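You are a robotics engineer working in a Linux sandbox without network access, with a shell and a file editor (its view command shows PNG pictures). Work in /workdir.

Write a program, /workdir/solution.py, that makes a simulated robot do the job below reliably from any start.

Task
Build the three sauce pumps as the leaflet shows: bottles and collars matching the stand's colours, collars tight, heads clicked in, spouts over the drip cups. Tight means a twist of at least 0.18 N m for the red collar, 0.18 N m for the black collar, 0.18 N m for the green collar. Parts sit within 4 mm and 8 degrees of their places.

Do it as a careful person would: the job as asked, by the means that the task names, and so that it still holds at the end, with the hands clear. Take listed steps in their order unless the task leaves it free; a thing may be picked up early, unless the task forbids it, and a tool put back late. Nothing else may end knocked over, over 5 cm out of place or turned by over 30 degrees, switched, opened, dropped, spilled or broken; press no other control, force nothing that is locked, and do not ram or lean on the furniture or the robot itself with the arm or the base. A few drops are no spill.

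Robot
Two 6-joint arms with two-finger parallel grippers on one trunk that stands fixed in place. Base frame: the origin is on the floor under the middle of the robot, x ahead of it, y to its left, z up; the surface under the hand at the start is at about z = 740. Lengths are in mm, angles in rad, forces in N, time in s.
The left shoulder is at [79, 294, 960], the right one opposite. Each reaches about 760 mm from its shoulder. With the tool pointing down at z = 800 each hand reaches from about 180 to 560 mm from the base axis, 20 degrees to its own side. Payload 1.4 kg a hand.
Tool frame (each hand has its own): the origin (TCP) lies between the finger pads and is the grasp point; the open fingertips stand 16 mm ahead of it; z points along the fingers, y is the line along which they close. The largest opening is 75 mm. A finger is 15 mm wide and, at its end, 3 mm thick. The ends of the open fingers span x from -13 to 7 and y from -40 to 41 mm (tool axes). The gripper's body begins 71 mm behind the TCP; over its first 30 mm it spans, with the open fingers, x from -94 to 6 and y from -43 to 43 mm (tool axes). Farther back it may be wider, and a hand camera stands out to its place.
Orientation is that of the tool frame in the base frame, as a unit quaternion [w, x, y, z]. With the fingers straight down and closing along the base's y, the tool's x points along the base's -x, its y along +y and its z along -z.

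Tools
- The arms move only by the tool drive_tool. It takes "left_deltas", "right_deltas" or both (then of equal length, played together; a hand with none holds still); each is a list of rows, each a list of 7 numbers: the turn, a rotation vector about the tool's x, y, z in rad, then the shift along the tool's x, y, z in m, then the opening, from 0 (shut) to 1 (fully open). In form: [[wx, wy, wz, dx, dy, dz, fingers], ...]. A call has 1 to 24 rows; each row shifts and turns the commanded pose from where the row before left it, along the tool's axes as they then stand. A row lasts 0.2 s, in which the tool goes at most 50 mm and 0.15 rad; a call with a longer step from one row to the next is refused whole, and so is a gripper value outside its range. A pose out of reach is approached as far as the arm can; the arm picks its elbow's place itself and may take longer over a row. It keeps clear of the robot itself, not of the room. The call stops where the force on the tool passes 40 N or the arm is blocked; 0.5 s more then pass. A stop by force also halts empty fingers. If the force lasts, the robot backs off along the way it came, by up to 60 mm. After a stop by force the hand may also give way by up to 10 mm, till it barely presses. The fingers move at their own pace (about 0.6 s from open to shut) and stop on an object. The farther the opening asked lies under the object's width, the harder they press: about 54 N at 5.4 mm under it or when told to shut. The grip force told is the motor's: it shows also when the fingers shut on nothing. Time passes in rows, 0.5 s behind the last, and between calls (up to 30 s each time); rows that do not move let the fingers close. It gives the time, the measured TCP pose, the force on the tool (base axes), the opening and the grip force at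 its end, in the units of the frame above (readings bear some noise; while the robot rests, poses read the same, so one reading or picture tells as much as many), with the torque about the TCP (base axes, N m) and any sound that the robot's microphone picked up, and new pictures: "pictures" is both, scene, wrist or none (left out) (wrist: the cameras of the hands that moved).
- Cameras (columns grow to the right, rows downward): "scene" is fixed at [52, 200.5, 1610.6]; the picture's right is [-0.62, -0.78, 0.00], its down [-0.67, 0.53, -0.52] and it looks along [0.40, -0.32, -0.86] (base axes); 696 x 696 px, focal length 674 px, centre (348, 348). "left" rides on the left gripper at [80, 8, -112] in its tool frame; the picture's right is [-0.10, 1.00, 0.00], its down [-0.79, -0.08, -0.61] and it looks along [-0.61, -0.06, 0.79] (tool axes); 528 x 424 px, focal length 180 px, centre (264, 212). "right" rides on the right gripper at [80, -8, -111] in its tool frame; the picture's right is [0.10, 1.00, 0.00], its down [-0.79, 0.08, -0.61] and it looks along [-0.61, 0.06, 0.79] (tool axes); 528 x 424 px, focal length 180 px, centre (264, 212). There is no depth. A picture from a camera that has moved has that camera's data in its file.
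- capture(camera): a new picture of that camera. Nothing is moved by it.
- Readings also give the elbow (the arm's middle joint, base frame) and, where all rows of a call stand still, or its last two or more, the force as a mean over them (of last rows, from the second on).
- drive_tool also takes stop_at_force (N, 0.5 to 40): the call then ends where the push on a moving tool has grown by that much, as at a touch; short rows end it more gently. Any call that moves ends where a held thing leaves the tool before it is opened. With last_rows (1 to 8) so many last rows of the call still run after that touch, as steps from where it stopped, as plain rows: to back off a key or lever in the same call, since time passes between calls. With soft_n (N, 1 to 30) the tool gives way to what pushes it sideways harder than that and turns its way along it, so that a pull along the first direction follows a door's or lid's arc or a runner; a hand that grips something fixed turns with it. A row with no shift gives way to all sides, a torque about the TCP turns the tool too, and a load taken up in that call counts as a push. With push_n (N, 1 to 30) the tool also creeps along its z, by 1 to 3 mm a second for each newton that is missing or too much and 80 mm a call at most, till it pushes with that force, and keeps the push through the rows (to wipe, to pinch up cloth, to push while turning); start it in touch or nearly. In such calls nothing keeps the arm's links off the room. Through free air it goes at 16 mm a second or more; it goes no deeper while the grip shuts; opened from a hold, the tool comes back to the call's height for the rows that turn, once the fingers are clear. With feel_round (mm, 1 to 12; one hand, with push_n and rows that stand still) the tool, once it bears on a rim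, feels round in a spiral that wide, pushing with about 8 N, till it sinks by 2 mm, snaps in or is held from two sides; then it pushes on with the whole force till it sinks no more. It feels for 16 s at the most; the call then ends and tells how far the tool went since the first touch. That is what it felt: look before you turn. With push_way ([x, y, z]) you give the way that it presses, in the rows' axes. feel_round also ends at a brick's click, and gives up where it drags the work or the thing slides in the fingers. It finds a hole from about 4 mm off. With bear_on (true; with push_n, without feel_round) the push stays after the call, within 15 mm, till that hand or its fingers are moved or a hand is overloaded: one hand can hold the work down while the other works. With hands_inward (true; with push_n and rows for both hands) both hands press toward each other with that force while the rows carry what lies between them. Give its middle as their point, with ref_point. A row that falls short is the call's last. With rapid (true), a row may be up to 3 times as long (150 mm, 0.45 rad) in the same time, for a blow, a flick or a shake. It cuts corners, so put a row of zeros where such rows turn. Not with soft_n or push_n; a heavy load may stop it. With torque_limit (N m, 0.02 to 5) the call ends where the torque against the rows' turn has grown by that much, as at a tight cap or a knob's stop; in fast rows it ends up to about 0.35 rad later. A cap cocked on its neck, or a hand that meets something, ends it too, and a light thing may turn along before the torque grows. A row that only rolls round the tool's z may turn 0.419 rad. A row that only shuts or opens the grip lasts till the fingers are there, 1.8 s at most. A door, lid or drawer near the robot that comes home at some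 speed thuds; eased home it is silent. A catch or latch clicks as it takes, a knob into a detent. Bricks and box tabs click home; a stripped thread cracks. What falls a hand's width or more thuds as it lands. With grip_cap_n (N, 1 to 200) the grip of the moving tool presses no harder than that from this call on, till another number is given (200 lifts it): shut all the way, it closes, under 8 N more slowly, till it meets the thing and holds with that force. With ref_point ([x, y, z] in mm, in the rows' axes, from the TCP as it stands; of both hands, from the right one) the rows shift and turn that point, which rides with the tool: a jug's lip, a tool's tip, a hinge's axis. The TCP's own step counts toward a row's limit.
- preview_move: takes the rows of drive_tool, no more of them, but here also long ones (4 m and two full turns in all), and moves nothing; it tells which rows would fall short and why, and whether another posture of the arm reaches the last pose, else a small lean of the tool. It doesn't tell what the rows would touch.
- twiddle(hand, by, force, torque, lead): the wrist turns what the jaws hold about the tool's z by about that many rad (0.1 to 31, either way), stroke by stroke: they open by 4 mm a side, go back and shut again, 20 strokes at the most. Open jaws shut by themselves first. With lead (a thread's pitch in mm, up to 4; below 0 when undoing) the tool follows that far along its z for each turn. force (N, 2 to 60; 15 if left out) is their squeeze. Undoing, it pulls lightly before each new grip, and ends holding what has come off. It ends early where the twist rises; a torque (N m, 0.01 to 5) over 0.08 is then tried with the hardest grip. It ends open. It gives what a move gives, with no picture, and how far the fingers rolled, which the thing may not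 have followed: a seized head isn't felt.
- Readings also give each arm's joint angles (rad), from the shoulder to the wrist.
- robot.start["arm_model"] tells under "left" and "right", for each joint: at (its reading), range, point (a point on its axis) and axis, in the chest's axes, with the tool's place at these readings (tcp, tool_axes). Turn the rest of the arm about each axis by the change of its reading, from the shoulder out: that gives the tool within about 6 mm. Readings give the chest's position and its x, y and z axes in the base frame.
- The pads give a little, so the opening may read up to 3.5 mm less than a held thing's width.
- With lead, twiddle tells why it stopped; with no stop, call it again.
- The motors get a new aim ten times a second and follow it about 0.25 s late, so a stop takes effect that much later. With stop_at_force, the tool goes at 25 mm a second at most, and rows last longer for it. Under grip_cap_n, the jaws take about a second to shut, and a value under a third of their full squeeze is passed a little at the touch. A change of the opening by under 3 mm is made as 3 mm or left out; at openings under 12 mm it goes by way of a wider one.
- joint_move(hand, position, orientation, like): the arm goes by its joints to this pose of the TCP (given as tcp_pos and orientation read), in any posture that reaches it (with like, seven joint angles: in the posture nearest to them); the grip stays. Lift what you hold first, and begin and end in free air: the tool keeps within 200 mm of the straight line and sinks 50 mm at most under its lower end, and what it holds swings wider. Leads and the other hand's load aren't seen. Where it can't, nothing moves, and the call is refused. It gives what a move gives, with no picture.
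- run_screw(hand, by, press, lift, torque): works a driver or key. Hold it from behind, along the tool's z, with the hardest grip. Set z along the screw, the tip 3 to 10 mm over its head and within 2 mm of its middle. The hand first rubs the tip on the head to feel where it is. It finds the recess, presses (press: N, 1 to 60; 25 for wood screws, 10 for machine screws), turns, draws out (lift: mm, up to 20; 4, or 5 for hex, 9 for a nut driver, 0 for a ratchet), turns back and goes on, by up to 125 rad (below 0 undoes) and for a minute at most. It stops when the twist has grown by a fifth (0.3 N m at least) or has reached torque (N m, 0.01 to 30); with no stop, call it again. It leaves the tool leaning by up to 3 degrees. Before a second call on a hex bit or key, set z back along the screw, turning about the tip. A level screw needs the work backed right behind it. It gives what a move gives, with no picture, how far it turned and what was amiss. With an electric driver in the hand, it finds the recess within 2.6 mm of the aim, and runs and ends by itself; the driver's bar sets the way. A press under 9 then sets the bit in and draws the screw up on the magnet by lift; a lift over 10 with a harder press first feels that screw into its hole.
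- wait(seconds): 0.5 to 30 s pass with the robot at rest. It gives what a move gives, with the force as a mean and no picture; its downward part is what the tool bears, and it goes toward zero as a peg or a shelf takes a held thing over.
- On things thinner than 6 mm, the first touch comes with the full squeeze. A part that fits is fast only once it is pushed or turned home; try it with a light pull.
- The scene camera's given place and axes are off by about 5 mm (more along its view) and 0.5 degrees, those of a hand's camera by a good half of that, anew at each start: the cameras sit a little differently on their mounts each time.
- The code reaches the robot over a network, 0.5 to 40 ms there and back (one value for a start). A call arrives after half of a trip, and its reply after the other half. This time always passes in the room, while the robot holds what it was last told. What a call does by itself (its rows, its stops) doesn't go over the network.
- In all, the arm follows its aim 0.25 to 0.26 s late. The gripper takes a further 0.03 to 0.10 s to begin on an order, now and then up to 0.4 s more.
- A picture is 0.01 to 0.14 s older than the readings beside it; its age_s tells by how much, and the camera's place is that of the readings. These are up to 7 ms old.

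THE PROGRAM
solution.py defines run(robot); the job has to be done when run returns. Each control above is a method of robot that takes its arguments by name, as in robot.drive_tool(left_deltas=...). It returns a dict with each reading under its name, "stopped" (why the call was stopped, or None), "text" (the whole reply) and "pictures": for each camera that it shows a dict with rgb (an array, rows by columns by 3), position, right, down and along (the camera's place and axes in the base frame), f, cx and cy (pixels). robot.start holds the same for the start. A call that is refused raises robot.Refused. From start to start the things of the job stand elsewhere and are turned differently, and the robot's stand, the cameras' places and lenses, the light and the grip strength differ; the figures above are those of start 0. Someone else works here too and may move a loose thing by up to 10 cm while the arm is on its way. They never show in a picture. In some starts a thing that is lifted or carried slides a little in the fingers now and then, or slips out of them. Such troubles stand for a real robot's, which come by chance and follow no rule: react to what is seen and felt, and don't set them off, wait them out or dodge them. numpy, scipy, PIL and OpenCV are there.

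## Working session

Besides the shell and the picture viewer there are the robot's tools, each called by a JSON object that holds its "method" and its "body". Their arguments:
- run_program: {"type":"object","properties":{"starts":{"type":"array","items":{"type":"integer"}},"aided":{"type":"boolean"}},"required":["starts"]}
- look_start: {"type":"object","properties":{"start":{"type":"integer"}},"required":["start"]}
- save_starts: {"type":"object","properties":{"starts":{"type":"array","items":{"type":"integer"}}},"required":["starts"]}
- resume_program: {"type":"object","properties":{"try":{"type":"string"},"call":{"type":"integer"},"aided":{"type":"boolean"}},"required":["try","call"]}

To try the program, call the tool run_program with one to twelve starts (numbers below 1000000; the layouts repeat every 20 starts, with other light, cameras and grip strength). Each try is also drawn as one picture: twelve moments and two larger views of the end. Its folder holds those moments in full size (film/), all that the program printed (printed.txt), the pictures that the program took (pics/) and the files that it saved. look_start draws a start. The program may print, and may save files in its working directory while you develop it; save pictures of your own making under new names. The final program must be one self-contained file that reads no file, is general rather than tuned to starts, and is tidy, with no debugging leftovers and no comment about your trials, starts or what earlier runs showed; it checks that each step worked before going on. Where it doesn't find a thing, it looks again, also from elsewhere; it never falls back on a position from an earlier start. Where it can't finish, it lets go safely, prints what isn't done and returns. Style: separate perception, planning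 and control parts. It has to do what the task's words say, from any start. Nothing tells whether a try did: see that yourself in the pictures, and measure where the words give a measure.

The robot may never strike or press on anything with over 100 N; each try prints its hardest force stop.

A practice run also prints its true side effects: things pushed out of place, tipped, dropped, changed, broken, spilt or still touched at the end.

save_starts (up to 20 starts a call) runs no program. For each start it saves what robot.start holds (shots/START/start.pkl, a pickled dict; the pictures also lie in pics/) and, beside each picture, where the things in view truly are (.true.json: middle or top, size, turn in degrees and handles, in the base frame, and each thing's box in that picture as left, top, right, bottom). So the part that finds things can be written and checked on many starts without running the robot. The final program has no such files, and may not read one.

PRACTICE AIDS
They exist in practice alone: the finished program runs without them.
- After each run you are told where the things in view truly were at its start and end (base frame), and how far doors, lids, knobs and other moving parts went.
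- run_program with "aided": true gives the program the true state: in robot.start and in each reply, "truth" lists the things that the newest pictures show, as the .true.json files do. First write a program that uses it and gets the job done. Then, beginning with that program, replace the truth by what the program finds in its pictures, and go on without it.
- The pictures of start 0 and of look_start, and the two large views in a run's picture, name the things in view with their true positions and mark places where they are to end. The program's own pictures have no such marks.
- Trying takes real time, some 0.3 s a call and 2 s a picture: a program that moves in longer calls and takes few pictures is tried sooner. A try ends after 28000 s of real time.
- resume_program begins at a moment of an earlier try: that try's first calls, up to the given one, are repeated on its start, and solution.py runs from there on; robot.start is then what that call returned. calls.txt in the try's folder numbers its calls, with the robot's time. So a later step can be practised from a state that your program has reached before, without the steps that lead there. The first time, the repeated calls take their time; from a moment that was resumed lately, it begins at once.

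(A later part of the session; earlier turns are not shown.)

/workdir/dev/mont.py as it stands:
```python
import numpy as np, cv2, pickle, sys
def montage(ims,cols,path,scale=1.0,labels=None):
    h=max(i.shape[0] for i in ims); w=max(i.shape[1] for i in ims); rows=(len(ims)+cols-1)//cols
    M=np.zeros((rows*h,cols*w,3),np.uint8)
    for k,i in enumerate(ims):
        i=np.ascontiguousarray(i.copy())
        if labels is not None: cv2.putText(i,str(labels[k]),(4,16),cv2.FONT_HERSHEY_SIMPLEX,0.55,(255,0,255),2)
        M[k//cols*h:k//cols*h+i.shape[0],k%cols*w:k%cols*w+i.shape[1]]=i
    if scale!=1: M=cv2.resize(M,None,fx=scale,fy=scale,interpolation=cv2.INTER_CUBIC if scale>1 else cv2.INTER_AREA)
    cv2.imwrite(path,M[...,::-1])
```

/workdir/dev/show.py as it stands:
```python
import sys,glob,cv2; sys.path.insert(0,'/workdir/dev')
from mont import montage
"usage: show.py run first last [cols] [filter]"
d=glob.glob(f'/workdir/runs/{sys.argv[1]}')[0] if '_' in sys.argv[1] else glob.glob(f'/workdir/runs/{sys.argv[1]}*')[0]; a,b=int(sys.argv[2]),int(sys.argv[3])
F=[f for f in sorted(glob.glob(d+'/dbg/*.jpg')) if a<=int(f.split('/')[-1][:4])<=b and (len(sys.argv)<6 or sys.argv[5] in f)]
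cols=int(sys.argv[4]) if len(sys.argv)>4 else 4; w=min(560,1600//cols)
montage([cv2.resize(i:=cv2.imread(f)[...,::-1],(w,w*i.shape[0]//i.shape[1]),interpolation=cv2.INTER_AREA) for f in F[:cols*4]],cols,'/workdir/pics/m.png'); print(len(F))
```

View /workdir/pics/m.png

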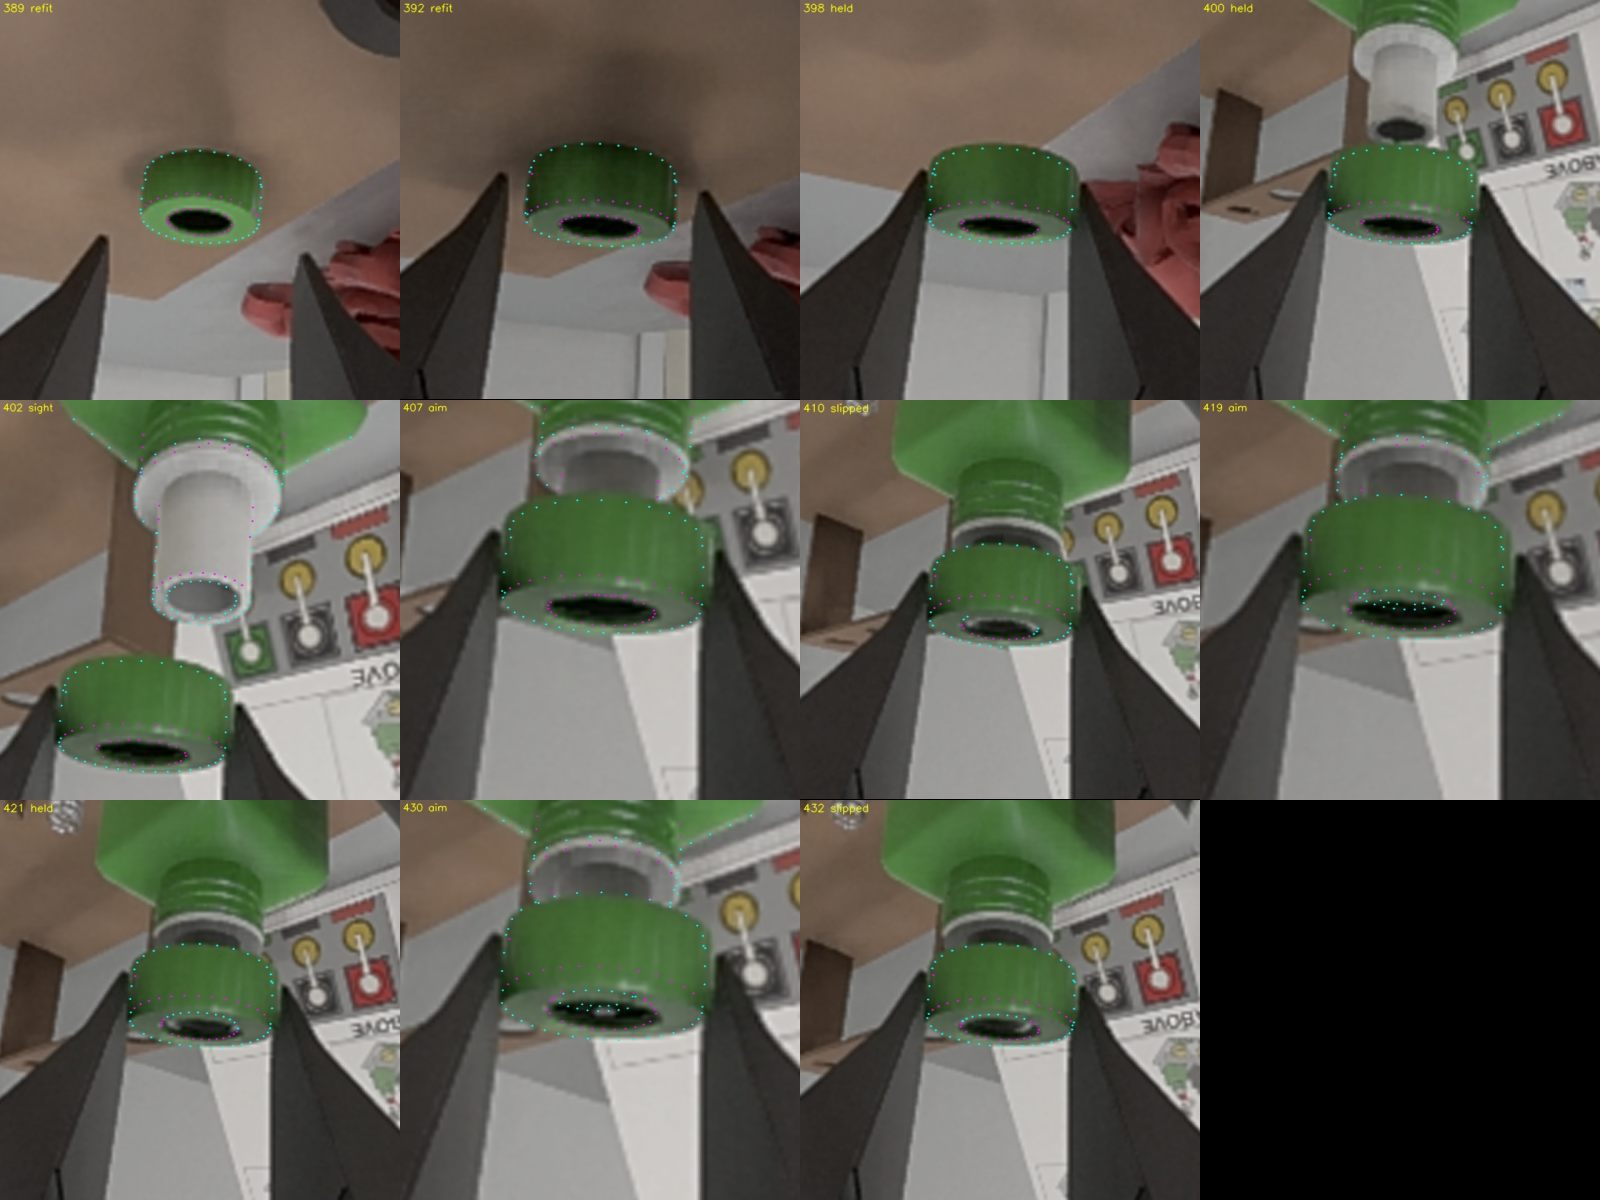

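```bash
cd /workdir; sed -n '/^5[3-9] /p' runs/032_start2/replies.txt | cut -c1-400; cat runs/032*/replies.txt | sed 's/^[^|]*|//' | sed -E 's/[-0-9.]+/N/g' | sed -E "s/(left|right) joints allow a turn about the tool's z of: \[N, N\]//g" | sort | uniq -c | sort -rn | head; awk '{c=substr($0,2,4)+0; if (c>=306 && c<=358) print}' runs/032_start2/out.txt | grep -v "  look"| cut -c1-200; python dev/show.py 032_start2 306 358 4
```

```text
53 drive_tool {} | right hand out of reach, approached as far as the arm can: row 3 (row 3: the arm would meet the robot's body; short by 16.0 mm and 0.052 rad) right joints allow a turn about the tool's z of: [3.665, -0.524]
54 drive_tool {} | right hand out of reach, approached as far as the arm can: row 1 (row 1: the arm would meet the robot's body; short by 5.0 mm and 0.017 rad) right joints allow a turn about the tool's z of: [3.665, -0.524]
57 drive_tool {} | right hand out of reach, approached as far as the arm can: row 1 (row 1: the arm would meet the robot's body; short by 7.0 mm and 0.017 rad) right joints allow a turn about the tool's z of: [3.665, -0.524]
58 drive_tool {} | right hand out of reach, approached as far as the arm can: row 1 (row 1: the arm would meet the robot's body; short by 7.0 mm and 0.017 rad) right joints allow a turn about the tool's z of: [3.665, -0.524]
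    760  
     12  right hand out of reach, approached as far as the arm can: row N (row N: the arm would meet the robot's body; short by N mm and N rad) 
[ 306   398s cpu  55]   seated tube [-0.99 -2.03 -0.01] 93 0.58
[ 306   398s cpu  55]   sits? tube [-0.94 -2.01 -0.01] -11.76 93 0.58 free 0.61 [ 0.25 -1.21  0.    2.37  0.5  -0.13] | true-est [ 0.87 -0.21 -0.21] tilt 0 (est 0) yaw -85.0 age 0
[ 306   398s cpu  55] TASK tube green place
[ 306   398s cpu  60] PLAN take tube [  84.56 -216.92   11.77] 9.31 r(67,-223,21 w8 tilt28) r(-124,40,21 w8 tilt27) r(-141,110,24 w21 tilt34) r(51,-75,133 w21 tilt50)
[ 310   406s cpu  60]   refit tube [-0.05  0.03  0.18  0.7   0.35 -0.26] 145 0.73
[ 310   406s cpu  61]   truth | true-est [-1.27 -0.42 -0.51] tilt 83 (est 83) yaw 112.0 age 0
[ 313   409s cpu  61]   refit tube [ 0.03 -0.26  0.52 -1.02 -0.38  0.32] 55 0.68
[ 313   409s cpu  61]   at grip [ 0.35 -0.33  0.72  2.81  1.19 -9.21] [-7.4 -1.4 12.7]
[ 313   409s cpu  61] SETBACK the way to the tube is blocked [  84.25 -216.95   11.84]
[ 316   412s cpu  61] BOARD MOVED [-0.   -0.    0.62  3.97 -1.45  0.  ] 0.24 0.61
[ 329   434s cpu  62]   refit head [ 0.08  0.08  0.12  0.11 -0.03 -0.22] 284 0.71
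[ 329   434s cpu  63]   refit tube [ 0.02  0.08 -0.42 -0.11  0.16  0.07] 388 0.75
[ 329   434s cpu  63]   refit head [ 0.04  0.08  0.16 -0.11 -0.07  0.39] 226 0.3
[ 329   434s cpu  63]   struck out head [ -35.95 -331.93    9.7 ]
[ 329   434s cpu  63]   refit spring [-0.01  0.06  0.    0.01  0.11  0.08] 132 0.54
[ 329   434s cpu  63]   refit spring [-0.04  0.04 -0.   -0.19 -0.09  0.02] 104 0.53
[ 329   434s cpu  64]   found head [ -91.18 -344.13    9.83] up 0.0 [18.1   7.56] | true-est [-0.82  0.13  0.17] tilt 90 (est 90) yaw -167.0 age 63
[ 329   434s cpu  64] SEARCHED [  84.25 -216.95   11.84] missing
[ 329   434s cpu  64] TASK tube green place
[ 329   434s cpu  71] PLAN take tube [  84.14 -216.79   11.91] 11.03 r(66,-226,20 w8 tilt38) r(-120,60,19 w8 tilt37) r(-132,130,21 w21 tilt23) r(53,-77,130 w21 tilt60)
[ 333   447s cpu  72]   refit tube [ 0.07 -0.06 -0.24  0.71  0.06 -0.24] 115 0.73
[ 333   447s cpu  72]   truth | true-est [ 5.16 -1.27  0.33] tilt 82 (est 83) yaw 113.0 age 0
[ 336   449s cpu  72]   refit tube [-0.06  0.04  0.27 -0.81 -0.53  0.07] 47 0.78
[ 336   449s cpu  72]   at grip [-0.33 -0.22  0.36  1.46  2.99 -5.58] [-18.7   0.1  14.8]
[ 339   452s cpu  72]   shut 6.7 8.0 44.1
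[ 340   452s cpu  72]   in hand tube [-0.1   0.94 -0.16 -1.26  0.2  -0.72]
[ 340   452s cpu  72]   in hand tube [ 0.    0.    0.    4.86 -0.46 -8.43]
[ 342   454s cpu  73]   slip? 43 0.48 41 0.63 2.82
[ 342   454s cpu  73]   in hand tube [-0.1   2.52 -0.14 -0.33  0.03 -0.18]
[ 342   454s cpu  75] PLAN leave tube [  68.11 -221.42   47.92] 7.02 r(-122,74,18 w8 tilt43) r(-132,130,21 w21 tilt23) r(53,-77,130 w21 tilt60)
[ 342   454s cpu  75] SETBACK no free way None
[ 344   459s cpu  76] TASK tube green place
[ 344   459s cpu  95] PLAN leave tube [  49.72 -230.92   77.36] 1.43 r(8,248,18 w8 tilt43)
[ 344   459s cpu  95] SETBACK no free way None
[ 346   481s cpu  95] TASK tube green place
[ 346   481s cpu  99] PLAN leave tube [   9.76 -226.43  134.57] 6.89 r(-114,58,18 w8 tilt43) r(-129,116,24 w21 tilt34) r(51,-75,133 w21 tilt50)
[ 348   489s cpu  99]   slip? 41 0.59 41 0.59 0.79
[ 351   492s cpu  99]   sink 6 4.52 [-1.34 -1.01  4.37]
[ 356   497s cpu  99] BOARD MOVED [-0.   -0.    0.67  4.57 -1.3   0.  ] 0.17 0.58
[ 357   497s cpu  99]   refit tube [-0.01  0.37 -2.67 -0.58 16.84 -0.24] 122 0.68
[ 357   497s cpu 100] PLAN take tube [-117.13   82.57   11.28] 1.61 r(-128,134,25 w21 tilt25) r(50,-75,132 w21 tilt60)
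13
```

```bash
cd /workdir; grep -E "TASK|SETBACK|PLAN|SURVEY|SEARCH|BOARD|NOT LOC|STROKE|DOWN|sits" runs/032_start5/out.txt | cut -c1-220 | head -120
```

```text
[  51    85s cpu  36] SURVEY leaflet [207.22  64.18  -9.6 ] missing
[  51    85s cpu  36] TASK drip cup green place
[  51    85s cpu  36] PLAN take drip cup [-184.37   67.26   -0.32] 0.32 r(-186,68,11 w45 tilt10) r(-13,-80,29 w45 tilt10)
[  58   121s cpu  37] SETBACK the way to the drip cup is blocked [-182.87   66.48   -1.29]
[  75   151s cpu  38] SEARCHED [-182.87   66.48   -1.29] missing
[  75   151s cpu  38] TASK drip cup green place
[  75   151s cpu  39] PLAN take drip cup [-184.     67.2    -0.31] 0.43 r(-185,67,11 w45 tilt10) r(-13,-80,29 w45 tilt10)
[  82   158s cpu  39] SETBACK the way to the drip cup is blocked [-183.05   68.1    -1.92]
[  97   181s cpu  41] SEARCHED [-183.05   68.1    -1.92] missing
[  97   181s cpu  41] TASK drip cup black place
[  97   181s cpu  41] PLAN take drip cup [-184.18   67.4    -0.23] 0.31 r(-186,68,16 w45 tilt20) r(-12,1,33 w45 tilt20)
[ 106   191s cpu  41] SETBACK the way to the drip cup is blocked [-184.45   66.66    0.03]
[ 123   225s cpu  43] SEARCHED [-184.45   66.66    0.03] missing
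[ 123   225s cpu  43] TASK drip cup black place
[ 123   225s cpu  43] PLAN take drip cup [-184.25   66.91   -1.16] 0.41 r(-183,66,15 w45 tilt20) r(-12,1,33 w45 tilt20)
[ 136   237s cpu  44] PLAN leave drip cup [-184.55   67.59   41.37] 0.12 r(-11,1,33 w43 tilt20)
[ 143   248s cpu  44]   DOWN 4.59 of 3.0
[ 149   252s cpu  44]   sits? drip cup [ 0.28  0.04 -0.  ] 120.07 36 0.89 free 0.92 [-2.79  3.64  0.02 -1.19 -0.79 -0.98] | true-est [-0.28 -0.05  0.5 ] tilt 0 (est 0) yaw 45.0 age 0
[ 149   252s cpu  44] TASK drip cup red place
[ 149   252s cpu  44] PLAN take drip cup [-136.56  242.02   10.17] 0.07 r(-137,242,22 w45 tilt10) r(-11,80,30 w45 tilt10)
[ 162   267s cpu  45] PLAN leave drip cup [-135.63  240.91   51.96] 0.04 r(-10,79,31 w43 tilt12)
[ 169   279s cpu  45]   DOWN 3.86 of 3.0
[ 175   283s cpu  46]   sits? drip cup [ 0.32 -0.21  0.  ] 132.29 61 0.64 free 0.71 [ 0.32  2.34 -0.02 -0.83  0.15 -0.43] | true-est [-0.33  0.21  0.5 ] tilt 0 (est 0) yaw 175.0 age 0
[ 175   283s cpu  46] TASK drip cup green place
[ 175   283s cpu  46] PLAN take drip cup [-131.79  319.04   10.34] 0.31 r(-133,320,22 w45 tilt10) r(-13,-80,29 w45 tilt10)
[ 189   298s cpu  46] PLAN leave drip cup [-133.75  319.93   55.34] 0.99 r(-11,-80,27 w43 tilt17)
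[ 196   306s cpu  47]   DOWN 0.22 of 3.0
[ 202   310s cpu  47]   sits? drip cup [ 2.96 -0.3   0.01] -11.92 84 0.38 free 0.64 [ 1.07 -8.86 -0.    1.87  0.82  2.1 ] | true-est [0.04 0.3  3.49] tilt 8 (est 0) yaw 91.0 age 0
[ 202   310s cpu  47] TASK bottle green place
[ 202   310s cpu  47] PLAN take green bottle [129.8  331.03  52.24] 3.37 r(124,324,103 w32 tilt50) r(51,-72,110 w32 tilt50)
[ 215   323s cpu  48] PLAN leave green bottle [128.98 332.19  93.18] 1.04 r(51,-74,111 w32 tilt50)
[ 223   337s cpu  49]   DOWN 36.54 of 36.3
[ 229   341s cpu  49]   sits? green bottle [ 0.24  0.82 -0.  ] -88.64 92 0.66 free 0.72 [-0.94 -0.74  0.84  0.81 -1.01  0.25] | true-est [-0.47  0.14  0.48] tilt 0 (est 0) yaw -89.0 age 0
[ 229   341s cpu  49] TASK bottle black place
[ 229   341s cpu  49] PLAN take black bottle [135.78 181.58  51.43] 1.67 r(135,179,69 w55 tilt40) r(53,0,77 w55 tilt40)
[ 242   356s cpu  50] PLAN leave black bottle [136.63 183.99  93.73] 0.82 r(53,-0,77 w55 tilt41)
[ 249   367s cpu  50]   DOWN 36.8 of 36.3
[ 255   371s cpu  51]   sits? black bottle [ 0.42 -0.37  0.  ] -0.72 77 0.6 free 0.67 [ 0.05  1.17  0.3  -1.94  0.14 -0.1 ] | true-est [0.22 0.35 0.47] tilt 0 (est 0) yaw 89.0 age 0
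[ 255   371s cpu  51] TASK bottle red place
[ 255   371s cpu  51] PLAN take red bottle [  3.23 248.62  52.03] 0.4 r(3,249,71 w55 tilt10) r(55,80,79 w55 tilt10)
[ 268   384s cpu  52] PLAN leave red bottle [  1.4  246.97  94.31] 0.02 r(55,82,78 w55 tilt10)
[ 270   386s cpu  52] PLAN leave red bottle [ 55.2   76.57 106.33] 0.02 r(55,82,81 w55 tilt10)
[ 285   399s cpu  53]   DOWN 37.56 of 36.3
[ 291   403s cpu  53]   sits? red bottle [-0.95  0.97 -0.04] -90.27 125 0.68 free 0.8 [-0.1   0.01  0.08  0.37 -0.56 -1.02] | true-est [-0.3  -0.02  0.52] tilt 0 (est 0) yaw -90.0 age 0
[ 291   403s cpu  53] TASK tube red place
[ 291   403s cpu  54] PLAN take tube [  35.51 -225.29   11.47] 1.2 r(10,-274,24 w21 tilt23) r(51,85,134 w21 tilt60)
[ 304   419s cpu  55] PLAN leave tube [  35.17 -226.3    55.47] 0.59 r(51,84,133 w21 tilt60)
[ 306   424s cpu  55] PLAN leave tube [ 56.64  80.77 183.58] 0.56 r(51,85,135 w20 tilt58)
[ 314   436s cpu  55]   DOWN 93.28 of 93.0
[ 320   440s cpu  56]   sits? tube [ 1.05 -1.26  0.  ] 131.89 58 0.8 free 0.91 [-1.63 -1.03  0.    1.33 -2.34  1.9 ] | true-est [ 0.57 -0.61 -0.23] tilt 0 (est 0) yaw 27.0 age 0
[ 320   440s cpu  56] TASK tube black place
[ 320   440s cpu  63] PLAN take tube [  38.07 -300.01   12.05] 7.05 r(78,-293,23 w21 tilt38) r(-132,-3,22 w21 tilt37) r(-132,8,21 w21 tilt33) r(54,2,131 w21 tilt50)
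[ 331   461s cpu  64] SETBACK the fingers have missed the tube [  37.84 -299.95   12.17]
[ 350   489s cpu  65] SEARCHED [  37.84 -299.95   12.17] missing
[ 350   489s cpu  65] TASK tube black place
[ 350   489s cpu  72] PLAN take tube [  37.31 -300.02   11.83] 7.25 r(51,-297,23 w21 tilt28) r(-102,304,23 w21 tilt27) r(-133,329,24 w21 tilt34) r(52,4,133 w21 tilt50)
[ 362   506s cpu  73] PLAN leave tube [  36.52 -300.19   53.56] 5.97 r(-102,305,25 w20 tilt28) r(-133,329,24 w21 tilt34) r(52,4,133 w21 tilt50)
[ 362   506s cpu  73] SETBACK no free way None
[ 364   510s cpu  73] TASK tube green place
[ 364   510s cpu  78] PLAN leave tube [  20.87 -298.8   121.06] 0.52 r(46,277,25 w20 tilt28)
[ 376   528s cpu  82] PLAN take tube [ 33.55 270.63  12.25] 4.52 l(77,292,29 w21 tilt14) l(48,-71,140 w21 tilt90)
[ 390   550s cpu  83] PLAN leave tube [ 34.49 271.21  56.45] 4.96 l(49,-71,151 w20 tilt91)
[ 400   566s cpu  83]   DOWN 85.73 of 69.0
[ 406   570s cpu  84]   sits? tube [-0.22  0.52  0.  ] -48.28 44 0.33 free 0.37 [-1.34 -0.51 -0.    1.27 -3.03  0.6 ] | true-est [-0.29 -0.36 -0.23] tilt 0 (est 0) yaw 64.0 age 0
[ 406   570s cpu  84] TASK tube black place
[ 406   570s cpu  89] SETBACK no tube can be taken [134.69 -81.14  12.09]
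[ 426   615s cpu  91] SEARCHED [134.69 -81.14  12.09] missing
[ 426   615s cpu  91] TASK tube black place
[ 426   615s cpu  96] SETBACK no tube can be taken [134.78 -81.06  11.97]
[ 439   645s cpu  98] SEARCHED [134.78 -81.06  11.97] missing
[ 439   645s cpu  98] TASK tube black place
[ 439   645s cpu 104] SETBACK no tube can be taken [134.77 -81.08  11.76]
[ 453   677s cpu 106] SEARCHED [134.77 -81.08  11.76] missing
[ 453   677s cpu 106] TASK tube black place
[ 453   677s cpu 112] SETBACK no tube can be taken [134.67 -80.8   11.98]
[ 468   715s cpu 113] SEARCHED [134.67 -80.8   11.98] missing
[ 468   715s cpu 113] TASK tube black place
[ 468   715s cpu 119] SETBACK no tube can be taken [134.81 -80.98  11.62]
[ 482   750s cpu 121] SEARCHED [134.81 -80.98  11.62] missing
[ 482   750s cpu 121] TASK collar green place
[ 482   750s cpu 121] PLAN take green collar [-12.94 325.76   8.37] 1.1 r(-12,323,20 w41 tilt20) r(54,-81,126 w41 tilt20)
[ 495   763s cpu 122] PLAN leave green collar [-13.53 325.64  49.98] 0.17 r(55,-81,125 w42 tilt20)
[ 511   778s cpu 123]   DOWN 18.26 of 16.9
[ 517   782s cpu 123]   sits? green collar [ 0.1  -0.64 -0.02] -107.91 53 0.73 free 0.78 [-1.12  0.26  0.    1.01 -1.01 -1.4 ] | true-est [-69.77 405.2  -63.97] tilt 0 (est 0) yaw 40.0 age 22
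[ 517   782s cpu 123] TASK collar green fasten
[ 517   782s cpu 123] STROKE right [-720. -150.   10.]
```

```bash
cd /workdir; ls; wc -l src/*
```

```text
cache
dev
old
pics
runs
shots
snap
solution.py
src
start0
      0 src/__pycache__
    287 src/a_geometry.py
    312 src/b_models.py
    190 src/c_kinematics.py
    299 src/d_vision.py
    120 src/e_world.py
    292 src/f_detect.py
    140 src/f_track.py
    141 src/g_paths.py
    371 src/h_grasps.py
     96 src/i_plans.py
    177 src/j_control.py
    120 src/k_looking.py
    287 src/l_skills.py
    137 src/m_job.py
   2969 total
```

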